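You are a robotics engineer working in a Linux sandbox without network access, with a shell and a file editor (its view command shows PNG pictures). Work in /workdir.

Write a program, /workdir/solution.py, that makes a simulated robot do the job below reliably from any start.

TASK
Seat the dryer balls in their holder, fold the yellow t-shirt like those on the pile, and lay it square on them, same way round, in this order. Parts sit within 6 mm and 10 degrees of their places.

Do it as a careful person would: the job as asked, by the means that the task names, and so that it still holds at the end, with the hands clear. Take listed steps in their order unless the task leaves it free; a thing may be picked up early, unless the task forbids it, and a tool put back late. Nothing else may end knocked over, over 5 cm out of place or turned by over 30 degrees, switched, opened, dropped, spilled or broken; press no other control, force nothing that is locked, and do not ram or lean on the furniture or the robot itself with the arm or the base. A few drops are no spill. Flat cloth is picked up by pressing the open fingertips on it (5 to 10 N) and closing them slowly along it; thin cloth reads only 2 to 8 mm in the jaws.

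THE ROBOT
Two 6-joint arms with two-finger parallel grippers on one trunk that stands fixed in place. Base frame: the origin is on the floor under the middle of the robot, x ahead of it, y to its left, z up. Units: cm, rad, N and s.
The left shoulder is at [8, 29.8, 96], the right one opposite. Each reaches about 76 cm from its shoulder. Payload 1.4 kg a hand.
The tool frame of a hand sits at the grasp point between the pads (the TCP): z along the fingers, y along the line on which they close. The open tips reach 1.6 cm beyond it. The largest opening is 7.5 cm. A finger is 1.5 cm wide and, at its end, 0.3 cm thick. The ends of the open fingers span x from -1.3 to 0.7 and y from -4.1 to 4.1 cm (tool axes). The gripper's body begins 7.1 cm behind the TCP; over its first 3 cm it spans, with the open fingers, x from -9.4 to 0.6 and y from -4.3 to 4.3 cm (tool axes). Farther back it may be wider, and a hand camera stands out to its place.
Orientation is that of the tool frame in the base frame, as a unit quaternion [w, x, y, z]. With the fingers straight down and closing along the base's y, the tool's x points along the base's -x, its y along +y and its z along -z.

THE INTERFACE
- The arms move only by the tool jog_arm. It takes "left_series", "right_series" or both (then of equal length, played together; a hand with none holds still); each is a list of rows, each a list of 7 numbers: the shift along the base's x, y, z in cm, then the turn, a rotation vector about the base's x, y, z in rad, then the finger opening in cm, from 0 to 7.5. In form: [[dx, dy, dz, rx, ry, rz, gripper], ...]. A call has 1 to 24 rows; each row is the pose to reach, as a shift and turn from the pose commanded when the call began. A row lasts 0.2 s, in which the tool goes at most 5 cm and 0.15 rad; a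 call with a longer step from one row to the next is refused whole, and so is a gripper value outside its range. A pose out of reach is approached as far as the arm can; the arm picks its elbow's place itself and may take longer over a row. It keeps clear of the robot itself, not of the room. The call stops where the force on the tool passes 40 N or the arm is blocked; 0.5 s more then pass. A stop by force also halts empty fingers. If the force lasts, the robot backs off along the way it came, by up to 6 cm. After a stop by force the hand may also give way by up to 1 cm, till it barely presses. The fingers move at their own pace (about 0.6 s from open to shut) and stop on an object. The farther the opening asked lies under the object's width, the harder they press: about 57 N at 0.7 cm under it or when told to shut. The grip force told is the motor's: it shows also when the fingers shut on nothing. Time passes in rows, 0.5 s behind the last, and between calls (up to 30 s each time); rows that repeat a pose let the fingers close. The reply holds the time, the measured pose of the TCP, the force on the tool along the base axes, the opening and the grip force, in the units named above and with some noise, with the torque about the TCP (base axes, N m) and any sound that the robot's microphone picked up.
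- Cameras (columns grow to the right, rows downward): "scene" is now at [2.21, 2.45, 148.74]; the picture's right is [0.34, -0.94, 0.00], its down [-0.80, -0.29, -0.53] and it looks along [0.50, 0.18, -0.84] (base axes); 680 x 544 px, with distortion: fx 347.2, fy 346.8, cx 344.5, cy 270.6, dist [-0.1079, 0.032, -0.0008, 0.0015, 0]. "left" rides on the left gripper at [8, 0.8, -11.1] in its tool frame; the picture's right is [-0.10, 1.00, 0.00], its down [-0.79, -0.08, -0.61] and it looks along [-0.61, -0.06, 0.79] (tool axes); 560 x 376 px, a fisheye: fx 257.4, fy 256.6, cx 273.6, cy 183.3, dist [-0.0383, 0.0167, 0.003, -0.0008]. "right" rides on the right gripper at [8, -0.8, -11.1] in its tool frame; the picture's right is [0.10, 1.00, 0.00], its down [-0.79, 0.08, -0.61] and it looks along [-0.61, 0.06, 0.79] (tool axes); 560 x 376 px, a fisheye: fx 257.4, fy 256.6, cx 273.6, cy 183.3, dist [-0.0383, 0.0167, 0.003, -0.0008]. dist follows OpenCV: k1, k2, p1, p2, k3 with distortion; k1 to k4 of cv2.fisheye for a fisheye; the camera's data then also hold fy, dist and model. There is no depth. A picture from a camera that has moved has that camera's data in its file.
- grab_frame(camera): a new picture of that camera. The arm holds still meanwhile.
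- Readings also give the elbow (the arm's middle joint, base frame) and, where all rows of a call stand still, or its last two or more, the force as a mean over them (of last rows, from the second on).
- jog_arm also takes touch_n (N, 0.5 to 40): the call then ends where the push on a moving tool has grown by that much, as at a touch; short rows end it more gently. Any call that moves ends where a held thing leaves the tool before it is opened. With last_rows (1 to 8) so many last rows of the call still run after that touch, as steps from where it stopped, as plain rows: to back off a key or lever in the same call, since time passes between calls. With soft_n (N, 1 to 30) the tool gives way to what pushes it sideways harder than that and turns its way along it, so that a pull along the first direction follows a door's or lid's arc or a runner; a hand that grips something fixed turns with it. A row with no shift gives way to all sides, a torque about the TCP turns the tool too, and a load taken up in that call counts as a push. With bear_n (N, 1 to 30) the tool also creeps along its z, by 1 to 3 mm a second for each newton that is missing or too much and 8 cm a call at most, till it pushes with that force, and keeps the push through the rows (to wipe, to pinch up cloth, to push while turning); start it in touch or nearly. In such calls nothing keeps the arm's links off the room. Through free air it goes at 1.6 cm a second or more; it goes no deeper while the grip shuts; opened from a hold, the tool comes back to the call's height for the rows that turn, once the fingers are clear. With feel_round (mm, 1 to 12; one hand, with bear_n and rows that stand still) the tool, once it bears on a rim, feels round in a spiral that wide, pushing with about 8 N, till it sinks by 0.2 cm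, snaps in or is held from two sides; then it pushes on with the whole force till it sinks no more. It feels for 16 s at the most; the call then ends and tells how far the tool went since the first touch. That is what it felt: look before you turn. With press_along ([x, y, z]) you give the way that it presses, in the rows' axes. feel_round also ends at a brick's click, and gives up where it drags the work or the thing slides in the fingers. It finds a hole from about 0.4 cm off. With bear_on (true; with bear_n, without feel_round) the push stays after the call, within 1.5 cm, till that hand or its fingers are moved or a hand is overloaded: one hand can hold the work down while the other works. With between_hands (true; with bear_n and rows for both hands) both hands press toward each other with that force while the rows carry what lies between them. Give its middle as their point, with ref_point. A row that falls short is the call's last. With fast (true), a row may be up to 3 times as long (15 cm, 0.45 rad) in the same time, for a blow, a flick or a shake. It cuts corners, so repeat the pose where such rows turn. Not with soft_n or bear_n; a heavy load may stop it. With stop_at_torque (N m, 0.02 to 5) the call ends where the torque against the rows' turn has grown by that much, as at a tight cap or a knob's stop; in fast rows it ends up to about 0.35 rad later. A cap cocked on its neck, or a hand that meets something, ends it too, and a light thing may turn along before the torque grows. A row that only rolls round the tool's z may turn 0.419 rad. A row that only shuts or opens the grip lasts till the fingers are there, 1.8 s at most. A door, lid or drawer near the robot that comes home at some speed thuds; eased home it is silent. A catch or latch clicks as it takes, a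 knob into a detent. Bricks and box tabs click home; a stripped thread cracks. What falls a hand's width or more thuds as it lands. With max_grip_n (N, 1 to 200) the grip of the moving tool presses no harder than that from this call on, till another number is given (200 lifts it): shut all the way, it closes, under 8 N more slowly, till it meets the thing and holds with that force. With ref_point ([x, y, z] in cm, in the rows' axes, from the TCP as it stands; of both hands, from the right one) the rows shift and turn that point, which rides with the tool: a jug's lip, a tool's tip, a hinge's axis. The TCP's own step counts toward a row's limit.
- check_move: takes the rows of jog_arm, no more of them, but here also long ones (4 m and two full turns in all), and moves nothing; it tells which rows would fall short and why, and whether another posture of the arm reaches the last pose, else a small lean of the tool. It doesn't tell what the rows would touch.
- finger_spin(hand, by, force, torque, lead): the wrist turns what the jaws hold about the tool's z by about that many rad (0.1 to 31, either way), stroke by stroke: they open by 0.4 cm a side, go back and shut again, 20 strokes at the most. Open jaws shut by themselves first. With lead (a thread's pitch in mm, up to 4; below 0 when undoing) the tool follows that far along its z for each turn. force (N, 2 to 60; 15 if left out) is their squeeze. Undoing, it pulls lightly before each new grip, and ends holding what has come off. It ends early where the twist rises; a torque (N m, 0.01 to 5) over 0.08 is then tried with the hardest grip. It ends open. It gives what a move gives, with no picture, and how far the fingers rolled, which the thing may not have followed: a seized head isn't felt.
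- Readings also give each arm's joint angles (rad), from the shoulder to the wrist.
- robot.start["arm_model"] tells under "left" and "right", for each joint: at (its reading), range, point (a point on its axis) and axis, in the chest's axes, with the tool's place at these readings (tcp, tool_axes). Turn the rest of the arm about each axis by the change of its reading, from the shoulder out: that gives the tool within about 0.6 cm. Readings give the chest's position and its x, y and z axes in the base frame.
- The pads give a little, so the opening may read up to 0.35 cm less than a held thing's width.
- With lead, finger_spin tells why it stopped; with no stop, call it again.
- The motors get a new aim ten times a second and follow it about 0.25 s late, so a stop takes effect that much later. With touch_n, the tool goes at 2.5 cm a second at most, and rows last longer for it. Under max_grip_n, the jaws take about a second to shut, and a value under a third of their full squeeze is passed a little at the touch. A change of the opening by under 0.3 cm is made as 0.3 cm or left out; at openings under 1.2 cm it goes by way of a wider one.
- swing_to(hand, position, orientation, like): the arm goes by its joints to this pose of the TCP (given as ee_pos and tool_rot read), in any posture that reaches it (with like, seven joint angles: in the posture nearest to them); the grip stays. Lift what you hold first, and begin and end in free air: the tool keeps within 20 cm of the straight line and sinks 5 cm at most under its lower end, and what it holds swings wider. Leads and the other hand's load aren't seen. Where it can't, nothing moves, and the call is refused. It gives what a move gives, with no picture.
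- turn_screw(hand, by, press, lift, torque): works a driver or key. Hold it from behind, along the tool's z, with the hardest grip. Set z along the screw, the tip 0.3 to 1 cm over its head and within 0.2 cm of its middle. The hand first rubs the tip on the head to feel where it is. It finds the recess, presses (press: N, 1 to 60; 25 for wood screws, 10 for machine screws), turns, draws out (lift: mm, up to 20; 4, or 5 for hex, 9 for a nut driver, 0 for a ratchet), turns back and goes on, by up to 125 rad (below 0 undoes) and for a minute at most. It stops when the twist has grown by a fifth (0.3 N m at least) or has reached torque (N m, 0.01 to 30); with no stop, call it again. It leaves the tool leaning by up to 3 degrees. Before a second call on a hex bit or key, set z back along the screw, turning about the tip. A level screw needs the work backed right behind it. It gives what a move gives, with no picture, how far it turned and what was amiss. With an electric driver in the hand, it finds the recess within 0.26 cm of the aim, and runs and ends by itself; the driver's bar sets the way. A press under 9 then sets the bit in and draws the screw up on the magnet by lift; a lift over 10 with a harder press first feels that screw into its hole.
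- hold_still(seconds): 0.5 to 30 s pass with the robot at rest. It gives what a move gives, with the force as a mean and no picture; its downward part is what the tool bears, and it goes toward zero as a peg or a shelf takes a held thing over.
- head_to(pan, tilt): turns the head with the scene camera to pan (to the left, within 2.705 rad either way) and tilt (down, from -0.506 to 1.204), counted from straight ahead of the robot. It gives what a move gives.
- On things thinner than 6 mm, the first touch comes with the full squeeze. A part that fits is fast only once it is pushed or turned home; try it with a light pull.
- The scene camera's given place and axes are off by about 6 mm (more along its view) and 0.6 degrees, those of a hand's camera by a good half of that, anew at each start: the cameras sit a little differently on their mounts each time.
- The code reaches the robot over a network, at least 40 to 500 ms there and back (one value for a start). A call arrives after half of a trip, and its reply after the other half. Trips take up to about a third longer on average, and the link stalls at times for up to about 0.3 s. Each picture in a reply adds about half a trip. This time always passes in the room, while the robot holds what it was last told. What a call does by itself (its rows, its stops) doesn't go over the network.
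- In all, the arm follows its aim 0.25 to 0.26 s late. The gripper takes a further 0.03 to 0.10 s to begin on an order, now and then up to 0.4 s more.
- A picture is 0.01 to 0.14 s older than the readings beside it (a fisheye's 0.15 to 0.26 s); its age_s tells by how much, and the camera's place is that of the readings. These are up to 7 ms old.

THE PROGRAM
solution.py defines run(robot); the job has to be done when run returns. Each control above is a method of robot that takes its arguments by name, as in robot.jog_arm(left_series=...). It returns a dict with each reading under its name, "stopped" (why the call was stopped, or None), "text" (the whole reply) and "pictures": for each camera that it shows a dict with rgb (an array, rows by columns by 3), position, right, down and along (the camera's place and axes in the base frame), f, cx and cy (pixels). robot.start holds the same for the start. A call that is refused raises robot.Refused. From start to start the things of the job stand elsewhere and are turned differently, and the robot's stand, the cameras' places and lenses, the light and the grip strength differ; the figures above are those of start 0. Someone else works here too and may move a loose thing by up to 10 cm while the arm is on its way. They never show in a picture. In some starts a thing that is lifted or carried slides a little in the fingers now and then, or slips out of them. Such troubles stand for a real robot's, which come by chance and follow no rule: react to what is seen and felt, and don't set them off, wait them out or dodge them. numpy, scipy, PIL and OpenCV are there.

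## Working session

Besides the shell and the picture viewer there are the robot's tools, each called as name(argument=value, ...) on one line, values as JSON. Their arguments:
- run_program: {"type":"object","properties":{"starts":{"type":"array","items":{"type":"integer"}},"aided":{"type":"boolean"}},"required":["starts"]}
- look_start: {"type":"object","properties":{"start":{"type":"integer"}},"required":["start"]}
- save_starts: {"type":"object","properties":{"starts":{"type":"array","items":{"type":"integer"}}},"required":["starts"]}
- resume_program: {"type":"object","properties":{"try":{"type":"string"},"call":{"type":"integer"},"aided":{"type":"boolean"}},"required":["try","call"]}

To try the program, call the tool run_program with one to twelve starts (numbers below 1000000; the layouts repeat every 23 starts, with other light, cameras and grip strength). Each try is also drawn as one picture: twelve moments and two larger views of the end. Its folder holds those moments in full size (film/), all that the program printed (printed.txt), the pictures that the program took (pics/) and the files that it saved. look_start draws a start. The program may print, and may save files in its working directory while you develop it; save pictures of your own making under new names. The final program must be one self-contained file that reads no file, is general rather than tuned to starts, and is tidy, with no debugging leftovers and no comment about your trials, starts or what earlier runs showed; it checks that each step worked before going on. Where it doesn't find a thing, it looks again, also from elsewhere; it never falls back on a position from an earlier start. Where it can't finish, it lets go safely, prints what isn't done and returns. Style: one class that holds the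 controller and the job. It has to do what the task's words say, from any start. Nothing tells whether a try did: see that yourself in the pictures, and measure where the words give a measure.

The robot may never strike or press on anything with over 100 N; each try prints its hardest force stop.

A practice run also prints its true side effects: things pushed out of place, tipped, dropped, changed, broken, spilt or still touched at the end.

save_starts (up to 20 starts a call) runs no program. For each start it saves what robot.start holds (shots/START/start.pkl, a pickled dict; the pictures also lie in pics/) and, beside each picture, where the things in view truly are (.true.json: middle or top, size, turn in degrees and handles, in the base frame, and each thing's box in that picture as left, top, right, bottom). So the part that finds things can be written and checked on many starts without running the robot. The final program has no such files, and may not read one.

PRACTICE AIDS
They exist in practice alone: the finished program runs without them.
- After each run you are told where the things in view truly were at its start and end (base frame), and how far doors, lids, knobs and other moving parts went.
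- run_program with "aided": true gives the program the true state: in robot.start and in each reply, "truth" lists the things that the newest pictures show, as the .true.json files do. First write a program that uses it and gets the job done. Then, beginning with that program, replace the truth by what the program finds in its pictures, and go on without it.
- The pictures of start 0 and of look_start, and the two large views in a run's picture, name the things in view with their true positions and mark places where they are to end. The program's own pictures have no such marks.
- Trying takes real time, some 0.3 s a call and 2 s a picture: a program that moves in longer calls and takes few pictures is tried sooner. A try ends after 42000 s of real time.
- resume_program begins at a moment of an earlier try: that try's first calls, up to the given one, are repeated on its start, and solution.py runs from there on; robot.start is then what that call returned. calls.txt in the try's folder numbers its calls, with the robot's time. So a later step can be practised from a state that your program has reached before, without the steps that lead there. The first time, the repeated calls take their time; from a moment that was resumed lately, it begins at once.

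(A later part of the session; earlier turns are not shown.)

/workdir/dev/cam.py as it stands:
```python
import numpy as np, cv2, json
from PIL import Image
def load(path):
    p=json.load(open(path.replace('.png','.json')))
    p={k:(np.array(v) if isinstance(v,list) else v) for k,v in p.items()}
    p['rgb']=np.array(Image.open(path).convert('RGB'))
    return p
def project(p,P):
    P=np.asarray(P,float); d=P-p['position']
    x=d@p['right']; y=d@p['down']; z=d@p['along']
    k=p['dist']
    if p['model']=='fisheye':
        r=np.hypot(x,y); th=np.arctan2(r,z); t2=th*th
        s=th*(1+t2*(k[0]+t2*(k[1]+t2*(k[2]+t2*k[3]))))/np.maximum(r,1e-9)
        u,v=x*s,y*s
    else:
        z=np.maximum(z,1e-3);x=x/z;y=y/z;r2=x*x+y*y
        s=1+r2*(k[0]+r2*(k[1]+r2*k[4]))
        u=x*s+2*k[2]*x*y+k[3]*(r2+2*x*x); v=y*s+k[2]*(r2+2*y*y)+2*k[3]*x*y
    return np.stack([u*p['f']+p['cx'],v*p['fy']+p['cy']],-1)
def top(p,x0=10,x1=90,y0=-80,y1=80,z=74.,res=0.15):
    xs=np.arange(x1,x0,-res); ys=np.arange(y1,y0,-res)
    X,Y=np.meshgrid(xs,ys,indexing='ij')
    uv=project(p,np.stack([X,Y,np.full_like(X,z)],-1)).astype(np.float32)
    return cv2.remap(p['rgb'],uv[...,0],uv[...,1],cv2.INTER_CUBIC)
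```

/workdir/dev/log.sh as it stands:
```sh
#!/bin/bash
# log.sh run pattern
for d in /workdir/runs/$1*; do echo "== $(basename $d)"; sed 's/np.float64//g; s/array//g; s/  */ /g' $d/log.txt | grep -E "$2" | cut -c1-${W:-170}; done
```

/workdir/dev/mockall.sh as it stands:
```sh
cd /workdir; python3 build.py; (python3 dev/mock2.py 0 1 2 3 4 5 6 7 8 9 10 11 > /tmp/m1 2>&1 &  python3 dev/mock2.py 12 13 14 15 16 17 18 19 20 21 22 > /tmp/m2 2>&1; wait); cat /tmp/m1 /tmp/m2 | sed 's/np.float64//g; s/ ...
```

```bash
cd /workdir; W=190 dev/log.sh 033 'LOOK|LAY|SLEEVE|HALF|CARRY|FAILED|drawn False|STOP|NO ST|PUSH|LANE'
```

```text
== 033_start276
LANE 7.0 gap -1.01 hem 70.0 edge 31.6 reach 69.35
LOOK 63.2 238 area 294 []
LOOK 63.2 241 area 290 []
LOOK 81.2 669 area 333 []
LOOK 93.5 859 area 345 []
LOOK 105.2 985 area 344 []
LAY [([53.2, 19.4]), ([38.2, 4.9])] 9.5
LOOK 129.9 1588 area 873 []
LAY [([32.4, 17.4]), ([ 53.6, -10.6])] 19.5
LOOK 145.9 1831 area 880 []
LAY [([32.2, 17.8]), ([ 53.2, -10.6])] 19.5
LOOK 162.2 2087 area 880 []
LAY [([32. , 17.8]), ([ 53. , -10.8])] 19.5
LOOK 178.1 2416 area 884 []
LAY [([31.4, 18. ]), ([ 53.2, -10.4])] 19.5
LOOK 200.2 3081 area 847 []
LAY [([54., 22.]), ([52.4, -3.2])] 12.83
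LOOK 236.6 4168 area 866 []
LAY [([41.8, 22.6]), ([ 49.8, -12.2])] 19.5
LOOK 257.2 4576 area 999 []
LAY [([58.6, 18. ]), ([59.8, -7.6])] 13.01
FAILED time
== 033_start280
LANE -15.0 gap 1.24 hem 66.0 edge 21.4 reach 70.21
LOOK 72.2 278 area 304 []
LOOK 72.2 280 area 299 []
LOOK 89.7 697 area 302 []
LAY [([40.8, -2.6]), ([ 32.2, -21. ])] 9.5
LOOK 116.4 1214 area 792 []
LAY [([28. , -4.4]), ([ 46.4, -31.6])] 19.5
LOOK 137.3 1705 area 868 []
LAY [([48.4, 1. ]), ([ 49.4, -25. ])] 13.21
LOOK 173.1 2692 area 918 []
SLEEVE left 26.03 20.79
LOOK 192.8 3327 area 756 []
SLEEVE right 27.87 18.62
LOOK 209.7 3708 area 636 []
HALF 39.22 pull 8.83 {'left': ([35.2, -6.1]), 'right': ([37.7, 6.1])}
LOOK 243.2 4479 area 386 []
CARRY [ 41. -18.2 74. ] [ 43.5 -63.2 79.7] turn 20.25 -90
FAILED time
== 033_start282
LANE -4.0 gap 1.04 hem 68.0 edge 26.4 reach 66.19
LOOK 78.6 303 area 304 []
LOOK 78.6 305 area 300 []
LOOK 95.7 671 area 312 []
LAY [([42.2, 9.2]), ([34.5, -9.4])] 9.5
LOOK 125.6 1352 area 893 []
LAY [([28.8, 6.4]), ([ 46.4, -19.8])] 19.5
LOOK 146.8 1913 area 783 []
LAY [([46.4, 6. ]), ([ 48., -20.])] 13.22
LOOK 184.9 3046 area 954 []
SLEEVE left 30.08 16.77
LOOK 204.1 3476 area 837 []
SLEEVE right 29.79 21.61
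LOOK 223.8 3966 area 651 []
HALF 37.91 pull 8.96 {'left': ([36.6, -6.1]), 'right': ([36.4, 6.1])}
LOOK 256.5 4360 area 656 []
HALF 38.28 pull 8.17 {'left': ([37. , -6.1]), 'right': ([36.6, 6.1])}
FAILED time
== 033_start284
LANE -20.0 gap 0.65 hem 64.0 edge 25.6 reach 71.7
LOOK 89.1 325 area 281 []
LOOK 89.1 328 area 275 []
LOOK 107.0 688 area 302 []
LOOK 118.8 878 area 297 []
LOOK 137.4 1181 area 297 []
LAY [([ 28.8, -15.6]), ([ 38.9, -30. ])] 9.5
LOOK 168.6 1978 area 659 []
LAY [([ 29. , -10.8]), ([ 47.6, -33.2])] 19.5
LOOK 192.7 2612 area 793 []
LAY [([49. , -4.8]), ([ 50., -26.])] 10.81
LOOK 234.8 3976 area 817 []
LAY [([40.6, -1.4]), ([ 33.2, -35.6])] 19.5
LOOK 259.1 4394 area 958 []
LAY [([52. , -9.2]), ([ 53.2, -32.2])] 11.72
FAILED time
== 033_start285
LANE -8.0 gap 0.71 hem 71.0 edge 35.4 reach 70.71
LOOK 60.3 223 area 280 []
LOOK 60.3 226 area 275 []
LOOK 79.4 624 area 309 []
LOOK 91.2 796 area 312 []
LOOK 103.0 940 area 315 []
LAY [([57.2, 3.2]), ([ 42.4, -11. ])] 9.5
LOOK 131.0 1598 area 739 []
LAY [([39.2, 2.2]), ([ 56.4, -24.8])] 19.5
LOOK 153.2 2139 area 696 []
LAY [([53.8, -0.6]), ([ 53.4, -25.6])] 12.7
LOOK 191.8 3396 area 871 []
LAY [([43.6, 8.6]), ([ 43.4, -27.8])] 19.5
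LOOK 214.0 3955 area 923 []
LAY [([61.6, 4.2]), ([ 61.2, -20.6])] 12.6
LOOK 252.6 4878 area 795 []
LAY [([46.8, 10. ]), ([ 44. , -23.6])] 19.5
FAILED time
== 033_start286
LANE 10.0 gap 1.12 hem 66.0 edge 21.2 reach 67.42
LOOK 57.7 238 area 299 []
LOOK 57.7 240 area 294 []
LOOK 73.3 551 area 319 []
LOOK 84.7 752 area 339 []
LAY [([41.2, 23.8]), ([31.4, 5.7])] 9.5
LOOK 109.1 1243 area 858 []
LAY [([27.6, 20.8]), ([45., -7.])] 19.5
LOOK 129.1 1780 area 798 []
LAY [([46.8, 20.8]), ([48.6, -5.2])] 13.23
LOOK 164.2 2717 area 970 []
SLEEVE left 32.26 15.83
LOOK 181.0 3278 area 836 []
SLEEVE right 27.77 21.03
LOOK 200.4 3712 area 663 []
HALF 38.77 pull 7.37 {'left': ([37.2, -6.1]), 'right': ([36.6, 6.1])}
 STOPPED 218.0 None [('right hand out of reach, approached as far as the arm can', 'row 5 (row 5: the arm would meet the other arm; short by 0.6 cm and 0.0 rad)')] [([31. , 5. , 74.6])]
 STOPPED 219.6 None [('right hand out of reach, approached as far as the arm can', 'row 5 (row 5: the arm would meet the other arm; short by 0.6 cm and 0.0 rad)')] [([31. , 4.6, 74.5])]
LOOK 233.4 4381 area 358 []
CARRY [43.6 13.2 74. ] [ 33.3 -23. 79.7] turn -2.5 90
FAILED time
== 033_start288
LANE -13.0 gap -6.29 hem 67.0 edge 26.4 reach 69.89
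LOOK 59.9 213 area 294 []
LOOK 59.9 215 area 291 []
LOOK 77.0 537 area 294 []
LAY [([43.4, -2.2]), ([ 33.6, -19.6])] 9.5
LOOK 106.3 1200 area 823 []
LAY [([28.6, -2.2]), ([ 47.4, -29.4])] 19.5
LOOK 122.5 1534 area 827 []
LAY [([28.2, -2.8]), ([ 47. , -29.8])] 19.5
LOOK 138.6 1777 area 828 []
LAY [([28.4, -2.4]), ([ 46.2, -29.8])] 19.5
LOOK 154.8 2013 area 827 []
LAY [([28.2, -2.4]), ([ 46.4, -29.6])] 19.5
LOOK 170.9 2264 area 827 []
LAY [([28.4, -2.4]), ([ 45.8, -29.8])] 19.5
LOOK 186.9 2590 area 823 []
LAY [([28.8, -2.2]), ([ 45. , -29.8])] 19.5
LOOK 202.9 2952 area 821 []
LAY [([28.8, -2.2]), ([ 45. , -29.4])] 19.5
 STOPPED 208.0 stopped in row 17 (right hand): the force on the tool passed its limit at 40 N (the readings are from after the stop); the commanded pose is now the measured one [] [([28.7, -
LOOK 219.1 3273 area 815 []
LAY [([28.8, -2.2]), ([ 43.8, -29. ])] 19.5
 STOPPED 224.2 stopped in row 17 (right hand): the force on the tool passed its limit at 40 N (the readings are from after the stop); the commanded pose is now the measured one [] [([28.7, -
LOOK 235.4 3488 area 798 []
LAY [([29. , -1.6]), ([ 43.6, -27.2])] 19.5
FAILED the t-shirt does not come to lie flat
== 033_start289
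LANE -4.0 gap 4.52 hem 69.0 edge 27.4 reach 67.08
LOOK 76.8 308 area 307 []
LOOK 76.8 310 area 301 []
LOOK 95.8 697 area 320 []
LAY [([45.8, 9. ]), ([35.6, -8.7])] 9.5
LOOK 124.0 1277 area 864 []
LAY [([29.4, 6.2]), ([ 48.8, -19. ])] 19.5
LOOK 145.6 1896 area 704 []
LAY [([45.2, 5. ]), ([ 46.2, -21.6])] 13.3
LOOK 183.1 3050 area 922 []
SLEEVE left 32.0 16.75
LOOK 206.7 3725 area 781 []
SLEEVE right 31.25 14.49
LOOK 225.0 4097 area 621 []
HALF 39.38 pull 8.6 {'left': ([37.8, -6.1]), 'right': ([36.4, 6.1])}
LOOK 260.3 4831 area 350 []
CARRY [42.3 -7.5 74. ] [ 45.9 -41.1 79.7] turn -2.25 90
FAILED time
== 033_start290
LANE 4.0 gap 4.12 hem 73.0 edge 31.8 reach 70.68
LOOK 64.8 256 area 305 []
LOOK 64.8 258 area 299 []
LOOK 82.4 601 area 336 []
LOOK 95.0 810 area 355 []
LAY [([47.4, 17.2]), ([39.4, -1.8])] 9.5
LOOK 121.4 1467 area 832 []
LAY [([33.4, 14. ]), ([ 53.2, -12. ])] 19.5
LOOK 143.8 1960 area 811 []
LAY [([51.8, 15.2]), ([ 53.4, -11. ])] 13.3
LOOK 183.1 3195 area 958 []
SLEEVE left 30.12 16.11
LOOK 203.7 3623 area 808 []
SLEEVE right 28.38 19.21
LOOK 226.0 4180 area 661 []
HALF 38.33 pull 15.16 {'left': ([36.6, -6.1]), 'right': ([36.5, 6.1])}
 STOPPED 245.4 None [('right hand out of reach, approached as far as the arm can', 'row 4 (row 4: the arm would meet the other arm; short by 0.3 cm and 0.0 rad)')] [([37.6, 0.8, 74.7])]
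 STOPPED 247.6 None [('right hand out of reach, approached as far as the arm can', 'row 5 (row 5: the arm would meet the other arm; short by 0.8 cm and 0.0 rad)')] [([37.1, 0.1, 74.6])]
LOOK 263.2 4864 area 335 []
CARRY [42.7 4.2 74. ] [ 40.1 -35.7 79.7] turn 14.5 90
FAILED time
== 033_start292
LANE -4.0 gap 3.68 hem 70.0 edge 28.2 reach 67.98
LOOK 76.7 297 area 300 []
LOOK 76.7 299 area 295 []
LOOK 94.8 679 area 311 []
LAY [([45., 8.]), ([ 38. , -11.2])] 9.5
LOOK 122.7 1232 area 829 []
LAY [([30.6, 5.4]), ([ 49. , -20.2])] 19.5
LOOK 143.4 1784 area 788 []
LAY [([50. , 9.4]), ([ 48.2, -16.6])] 13.23
LOOK 180.3 2783 area 982 []
SLEEVE left 26.65 21.17
LOOK 203.0 3455 area 752 []
SLEEVE right 28.45 21.09
LOOK 224.3 4009 area 577 []
HALF 37.95 pull 12.17 {'left': ([32.4, -6.1]), 'right': ([35.5, 6.1])}
LOOK 256.1 4360 area 571 []
HALF 37.5 pull 11.76 {'left': ([32.4, -6.1]), 'right': ([35.6, 6.1])}
LOOK 288.9 4691 area 575 []
HALF 38.04 pull 11.57 {'left': ([31.3, -6.1]), 'right': ([35.8, 6.1])}
LOOK 320.6 5051 area 572 []
HALF 37.68 pull 11.57 {'left': ([31.3, -6.1]), 'right': ([35.9, 6.1])}
FAILED time
== 033_start295
LANE 0.0 gap 5.74 hem 74.0 edge 32.6 reach 70.01
LOOK 86.2 328 area 306 []
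LOOK 86.2 331 area 302 []
LOOK 105.8 766 area 323 []
LAY [([50.6, 12.4]), ([40.4, -5.9])] 9.5
LOOK 134.8 1449 area 785 []
LAY [([35., 11.]), ([ 52. , -16.8])] 19.5
LOOK 156.9 1967 area 819 []
LAY [([54.8, 11.8]), ([ 54.2, -14. ])] 13.1
LOOK 196.3 3208 area 1040 []
SLEEVE left 27.56 20.73
LOOK 223.2 3838 area 842 []
SLEEVE right 28.31 22.01
LOOK 246.6 4228 area 629 []
HALF 38.48 pull 14.81 {'left': ([37.3, -6.1]), 'right': ([36.9, 6.1])}
LOOK 284.0 5032 area 319 []
CARRY [43.9 0.3 74. ] [ 48.4 -40.4 79.7] turn 18.75 90
FAILED time
== 033_start297
LANE -5.0 gap 1.0 hem 72.0 edge 30.8 reach 70.21
LOOK 116.2 435 area 295 []
LOOK 116.2 438 area 289 []
LOOK 135.3 855 area 321 []
LOOK 146.9 999 area 326 []
LAY [([46.2, 6.6]), ([ 38. , -11.5])] 9.5
LOOK 177.1 1798 area 810 []
LAY [([32.8, 6. ]), ([ 51.8, -18.8])] 19.5
LOOK 200.1 2488 area 710 []
LAY [([50.8, 1.4]), ([ 48., -23.])] 12.48
LOOK 239.4 3722 area 857 []
LAY [([43.6, 11.2]), ([ 41.2, -20.2])] 19.5
LOOK 262.0 4243 area 942 []
LAY [([57.6, 6.6]), ([ 60.2, -18.8])] 12.97
LOOK 301.0 5026 area 949 []
SLEEVE left 29.98 18.58
FAILED time
```

```bash
cd /workdir; cat dev/stage.py; cat dev/sheet.py; cat dev/big.py; ls runs/033_start276 runs/033_start276/pics | head -80
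```

```text
"""stage.py cols run... : the parked-arm scene pictures (LOOKs) of the shirt, centred on the lane"""
import sys,glob,os,re
sys.path.insert(0,'/workdir/dev')
from cam import *
S=int(os.environ.get('S',220)); D=float(os.environ.get('D',66)); cols=int(sys.argv[1]); rows=[]
for a in sys.argv[2:]:
    r,*f=a.split(':'); d=glob.glob(f'/workdir/runs/{r}*')[0]; log=open(d+'/log.txt').read()
    lane=float(re.search(r'LANE (\S+)',log)[1]); T=[float(t) for t in re.findall(r'LOOK (\S+)',log)]
    ps=sorted(glob.glob(d+'/pics/*_scene.png')); import json
    calls=[l for l in open(d+'/calls.txt')]
    # scene pictures that follow a LOOK time
    ts=[float(l.split()[1]) for l in calls if 'grab_frame' in l]
    ps=sorted(p for p in glob.glob(d+'/pics/*.png') if not os.path.basename(p).startswith('000')); ts=ts[len(ts)-len(ps):]
    ts,ps=zip(*[(t,p) for t,p in zip(ts,ps) if 'scene' in p])
    pick=sorted({min(range(len(ts)),key=lambda k:abs(ts[k]-t-0.3)+(9 if ts[k]<t-0.06 else 0)) for t in T})
    if f: pick=eval('pick['+f[0].replace('..',':')+']')
    ims=[]
    for k in pick[:cols]:
        im=top(load(ps[k]),x0=49-D/2,x1=49+D/2,y0=lane-D/2,y1=lane+D/2,res=D/S,z=74.5)[:S,:S].copy()
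        cv2.putText(im,os.path.basename(d).replace('start','')+' '+os.path.basename(ps[k])[:3],(3,11),0,0.38,(255,0,0),1); ims.append(im)
    rows.append(np.hstack(ims+[ims[0]*0]*(cols-len(ims))))
Image.fromarray(np.vstack(rows)).save('/tmp/a.png')
"""sheet.py xc yc D cols run[:first] ... : all scene pictures of these runs"""
import sys,glob,os,subprocess
args=[]
for a in sys.argv[5:]:
    r,*f=a.split(':'); r=os.path.basename(glob.glob(f'/workdir/runs/{r}*')[0]) if '_' not in r else r
    ns=[int(os.path.basename(p)[:3]) for p in sorted(glob.glob(f'/workdir/runs/{r}/pics/*_scene.png'))]
    if f: ns=eval('ns['+f[0].replace('..',':')+']')
    if ns: args.append(r+':'+','.join(map(str,ns)))
subprocess.run(['python3','/workdir/dev/big.py']+sys.argv[1:5]+args)
"""big.py xc yc D cols run:idx ... : rectified scene pictures"""
import sys,os
sys.path.insert(0,'/workdir/dev')
from cam import *
xc,yc,D=map(float,sys.argv[1:4]); cols=int(sys.argv[4]); S=int(os.environ.get('S',360)); Z=float(os.environ.get('Z',74.5)); ims=[]
for a in sys.argv[5:]:
    r,ns=a.split(':')
    for n in ns.split(','):
        im=top(load(f'/workdir/runs/{r}/pics/{int(n):03d}_scene.png'),x0=xc-D/2,x1=xc+D/2,y0=yc-D/2,y1=yc+D/2,res=D/S,z=Z)[:S,:S].copy()
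        for g in range(-100,101,10):
            k=int((xc+D/2-g)*S/D); cv2.line(im,(0,k),(5,k),(255,0,0)); cv2.putText(im,str(g),(6,k+3),0,0.3,(255,0,0))
            k=int((yc+D/2-g)*S/D); cv2.line(im,(k,S-5),(k,S),(255,0,0)); cv2.putText(im,str(g),(k-6,S-7),0,0.3,(255,0,0))
        cv2.putText(im,r.replace('start','')+' '+n,(35,12),0,0.4,(255,0,0),1); ims.append(im)
while len(ims)%cols: ims.append(ims[0]*0)
Image.fromarray(np.vstack([np.hstack(ims[i:i+cols]) for i in range(0,len(ims),cols)])).save('/tmp/a.png')
runs/033_start276:
calls.txt
film
film.png
log.txt
pics
printed.txt
solution.py

runs/033_start276/pics:
000_left.json
000_left.png
000_right.json
000_right.png
000_scene.json
000_scene.png
003_scene.json
003_scene.png
005_scene.json
005_scene.png
007_left.json
007_left.png
013_left.json
013_left.png
018_scene.json
018_scene.png
020_left.json
020_left.png
026_left.json
026_left.png
031_scene.json
031_scene.png
033_left.json
033_left.png
039_left.json
039_left.png
044_scene.json
044_scene.png
045_scene.json
045_scene.png
046_scene.json
046_scene.png
054_scene.json
054_scene.png
060_scene.json
060_scene.png
066_scene.json
066_scene.png
071_left.json
071_left.png
072_right.json
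072_right.png
080_scene.json
080_scene.png
084_left.json
084_left.png
085_right.json
085_right.png
090_scene.json
090_scene.png
094_left.json
094_left.png
095_right.json
095_right.png
100_scene.json
100_scene.png
104_left.json
104_left.png
105_right.json
105_right.png
110_scene.json
110_scene.png
114_left.json
114_left.png
115_right.json
115_right.png
122_scene.json
122_scene.png
126_left.json
126_left.png
```

```bash
cd /workdir; S=200 D=62 python3 dev/stage.py 8 033_start280:-8.. 033_start282:-8.. 033_start286:-8.. 033_start289:-8.. 033_start290:-8.. 033_start292:3.. 033_start295:-8..
```

```text
(no output)
```

View /tmp/a.png

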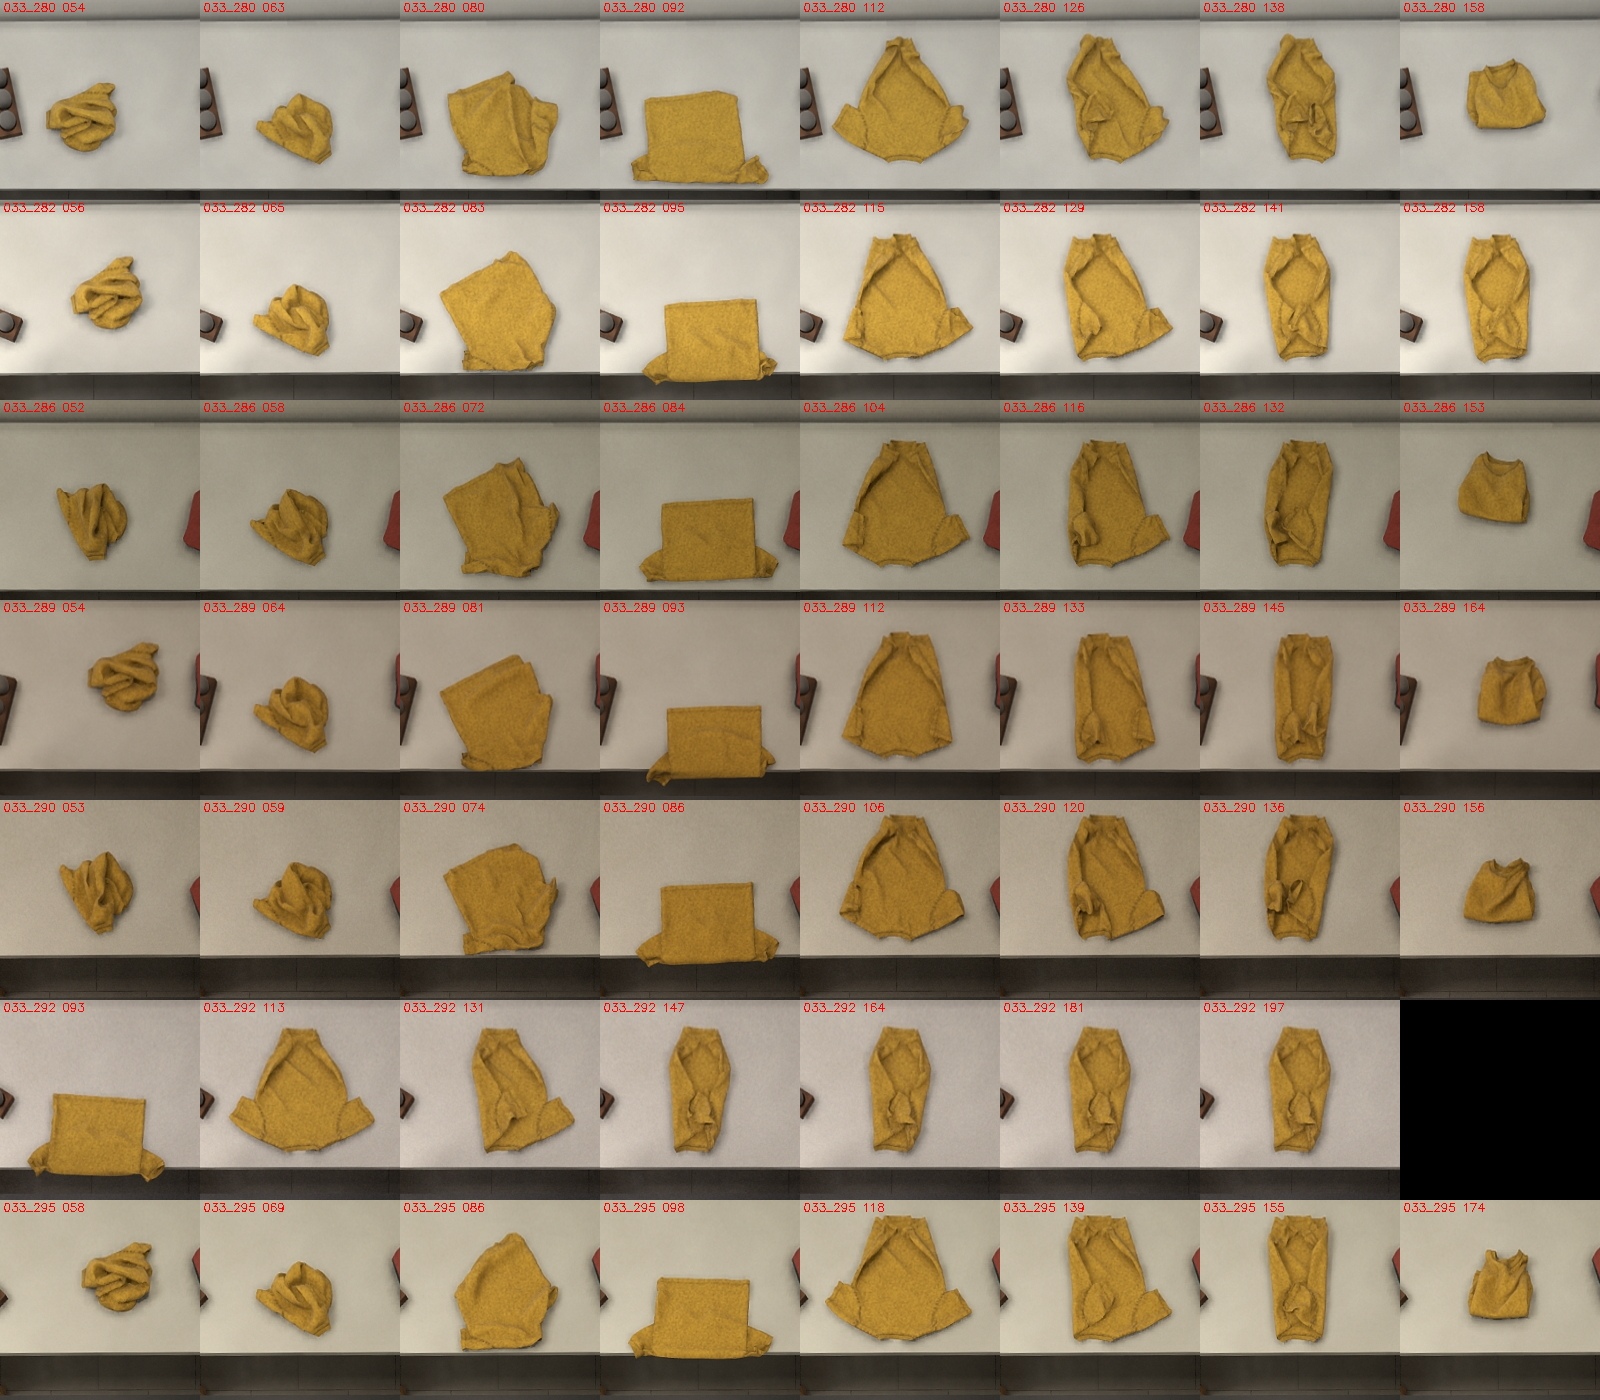

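```bash
cd /workdir; S=200 D=70 python3 dev/stage.py 8 033_start276:2.. 033_start284:1.. 033_start285:2.. 033_start288:1.. 033_start297:1..; cp /tmp/a.png /tmp/b.png; sed 's/np.float64//g; s/array//g; s/  */ /g' runs/033_start282/log.txt | cut -c1-230 | tail -75
```

```text
 shift left [ 0.2 -0.3] + [-0.4 -0.1] n 47 cost 0.08
 touch left [29.1 5.9 74.4] target [29. 6.1 73.4] goal [28.6 6. ] [1.0, -0.8, 5.1]
 shift right [-0.4 0.2] + [-0.4 0.2] n 126 cost 0.13
 touch right [ 46.1 -19.5 74.5] target [ 46. -19.6 73.4] goal [ 45.6 -19.4] [0.1, -0.7, 6.1]
 closed left 135.6 [28.9 6.1 74.4] [1.0, -0.1, 5.3] 0.39
 closed right 135.6 [ 45.6 -19.5 74.5] [1.5, 0.7, 6.6] 0.33
 drawn True 140.9 [(([26.4, 13. , 75.3]), 0.39, [1.7, -4.3, -0.8]), (([ 26.5, -21.4, 75. ]), 0.32, [0.4, 3.9, 1.0])]
LOOK 146.8 1913 area 783 []
 frame [48.7 -7. ] 183.0 W 28.44 L 24.94 fill 1.0
LAY [([46.4, 6. ]), ([ 48., -20.])] 13.22
 stance [(-75, 0, 39), (75, 0, 30)] gap 17.39 cost 0.0
 shift left [-0. -0.4] + [0.2 0. ] n 190 cost 0.14
 touch left [46.4 5.5 74.4] target [46.4 5.6 73.4] goal [46.6 5.6] [-1.9, 1.6, 3.7]
 shift right [-0.7 0.3] + [ 0.8 -0.4] n 208 cost 0.23
 touch right [ 47.3 -19.6 74.1] target [ 47.3 -19.7 73.4] goal [ 48.1 -20.1] [-1.4, 0.5, 3.9]
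 closed left 158.3 [46.6 5.5 74.3] [-2.2, 1.2, 6.1] 0.23
 closed right 158.3 [ 48. -20.2 74.1] [-0.2, 0.4, 4.7] 0.25
 drawn True 165.5 [(([67. , 8.4, 75.3]), 0.22, [-4.4, 1.2, 1.0]), (([ 66.7, -17.2, 75. ]), 0.24, [0.4, 0.9, -0.1])]
 drawn True 168.0 [(([64.2, -0.2, 76.2]), 0.22, [1.4, 0.3, 0.7])]
 drawn True 177.3 [(([64.1, -8.3, 76. ]), 0.24, [1.2, 0.4, -0.4])]
LOOK 184.9 3046 area 954 []
 axis [68.9 -1.7] 184.62 L 37.78 [(2, 7.0, 7.5), (8, 9.2, 10.4), (14, 10.9, 12.8), (20, 13.4, 14.5), (26, 16.3, 20.2), (31, 17.6, 22.0)]
 axis [68.9 -1.7] 184.62 L 37.78 [(2, 7.0, 7.5), (8, 9.2, 10.4), (14, 10.9, 12.8), (20, 13.4, 14.5), (26, 16.3, 20.2), (31, 17.6, 22.0)]
SLEEVE left 30.08 16.77
 stance [(5, 0, 42)] gap 99 cost 0.0
 shift left [ 0.1 -0.4] + [0.4 0.1] n 236 cost 0.07
 touch left [37.7 12. 74.3] target [37.7 12.2 73.4] goal [38.1 12.3] [-0.9, 0.4, 6.0]
 closed left 193.2 [38.2 11.8 74.4] [-0.4, 0.2, 6.0] 0.39
 drawn True 195.5 [(([39.8, -1.7, 76.9]), 0.39, [-1.0, 1.7, 1.6])]
 line left 18 hem 0.11 [ 6.8 7.5 8.3 8.9 9.8 10.4 10.2 10.3 10. 9.2 0. 0. ]
 drawn True 196.9 [(([40. , -3.7, 76.8]), 0.39, [-0.5, 2.5, 0.4])]
 line left 17 hem 0.1 [6.8 7.5 8.3 8.9 9.4 9.8 9.4 9.5 9.3 5.2 0. 0. ]
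 drawn True 198.1 [(([40.1, -3.8, 76.3]), 0.39, [0.3, 1.0, 1.2])]
 moved [ 0. -2.]
LOOK 204.1 3476 area 837 []
 axis [69. -1.8] 183.6 L 38.13 [(2, 7.0, 7.5), (8, 9.1, 10.1), (14, 9.5, 12.9), (20, 9.2, 14.6), (26, 8.7, 20.8), (31, 8.3, 22.4)]
 axis [69. -1.8] 183.6 L 38.13 [(2, 7.0, 7.5), (8, 9.1, 10.1), (14, 9.5, 12.9), (20, 9.2, 14.6), (26, 8.7, 20.8), (31, 8.3, 22.4)]
SLEEVE right 29.79 21.61
 stance [(4, 0, 42)] gap 99 cost 0.0
 shift right [-0.2 0.1] + [ 0.6 -0.1] n 234 cost 0.22
 touch right [ 40.4 -25.1 74.1] target [ 40.4 -25.1 73.4] goal [ 41. -25.2] [-1.0, -0.4, 6.3]
 closed right 213.3 [ 40.9 -24.8 74.1] [-0.1, 1.3, 6.3] 0.26
 drawn True 216.6 [(([39.9, -1.5, 76.5]), 0.25, [-1.0, -2.6, 2.0])]
 line right 19 hem 0.06 [ 6.9 7.8 8.4 9.5 10. 10.3 10.2 10.1 9.7 9.4 5.3 0. ]
 drawn True 217.8 [(([40. , -1.6, 76. ]), 0.25, [-0.6, -0.2, 1.4])]
 moved [0. 0.]
LOOK 223.8 3966 area 651 []
 axis [68.9 -1.7] 184.15 L 37.91 [(2, 6.9, 7.5), (8, 9.2, 9.9), (14, 9.6, 10.4), (20, 9.3, 9.9), (26, 8.6, 9.0), (31, 7.9, 8.6)]
 axis [68.9 -1.7] 184.15 L 37.91 [(2, 6.9, 7.5), (8, 9.2, 9.9), (14, 9.6, 10.4), (20, 9.3, 9.9), (26, 8.6, 9.0), (31, 7.9, 8.6)]
HALF 37.91 pull 8.96 {'left': ([36.6, -6.1]), 'right': ([36.4, 6.1])}
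 stance [(-86, 0, 38)] gap 99 cost 0.0
 shift left [ 0.3 -0.3] + [-0.3 0.3] n 184 cost 0.09
 touch left [32.4 1.4 74.6] target [32.3 1.4 73.4] goal [32. 1.7] [-1.1, 1.2, 6.7]
 closed left 233.7 [32.7 1.5 74.6] [0.5, -0.6, 7.5] 0.0
 stance [(-86, 0, 38)] gap 99 cost 0.0
 shift left [ 0.1 -0.2] + [-0.3 0.4] n 195 cost 0.13
 touch left [32.2 1.6 74.6] target [32.1 1.6 73.4] goal [31.8 2. ] [-3.1, 3.1, 7.5]
 closed left 249.9 [32.5 1.9 74.6] [0.1, 0.9, 4.7] 0.0
LOOK 256.5 4360 area 656 []
 packet [49.7 -3.5] 7.0 L 38.42 W 20.02 fill 0.85
 axis [68.5 -1.5] 183.94 L 38.28 [(2, 6.9, 7.5), (8, 8.9, 9.5), (14, 9.5, 10.4), (20, 9.3, 10.0), (26, 8.7, 9.2), (31, 8.1, 8.8)]
HALF 38.28 pull 8.17 {'left': ([37. , -6.1]), 'right': ([36.6, 6.1])}
 stance [(-86, 0, 37)] gap 99 cost 0.0
 shift left [-0. 0.1] + [ 0.1 -0.3] n 199 cost 0.14
 touch left [31.1 2.1 74.5] target [31.1 2.1 73.4] goal [31.2 1.8] [-1.9, -0.1, 6.7]
 closed left 266.4 [31.6 1.8 74.5] [-0.7, 0.4, 5.5] 0.18
 drawn True 268.3 [(([31.7, 1.8, 76.8]), 0.18, [0.2, -0.6, -1.5])]
 stance [(94, 0, 35)] gap 99 cost 0.0
 shift right [0.2 0. ] + [-0.4 -0.4] n 123 cost 0.14
 touch right [ 32.6 -10.1 74.3] target [ 32.6 -10.1 73.4] goal [ 32.2 -10.5] [-0.5, 1.8, 6.8]
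 closed right 278.5 [ 32.9 -10.4 74.3] [-0.4, 0.6, 7.8] 0.25
 drawn True 280.4 [(([25. , 1.8, 81.7]), 0.18, [1.9, -1.1, -1.6]), (([ 26.5, -11.6, 81.6]), 0.24, [1.2, 0.7, 0.1])]
 hem 0.66 [-6.4 8. ]
 drawn True 284.4 [(([59.8, 3.3, 76.7]), 0.18, [3.1, -0.9, 0.9]), (([ 60. , -10.2, 76.4]), 0.24, [-3.9, -0.5, 0.8])]
FAILED time
```

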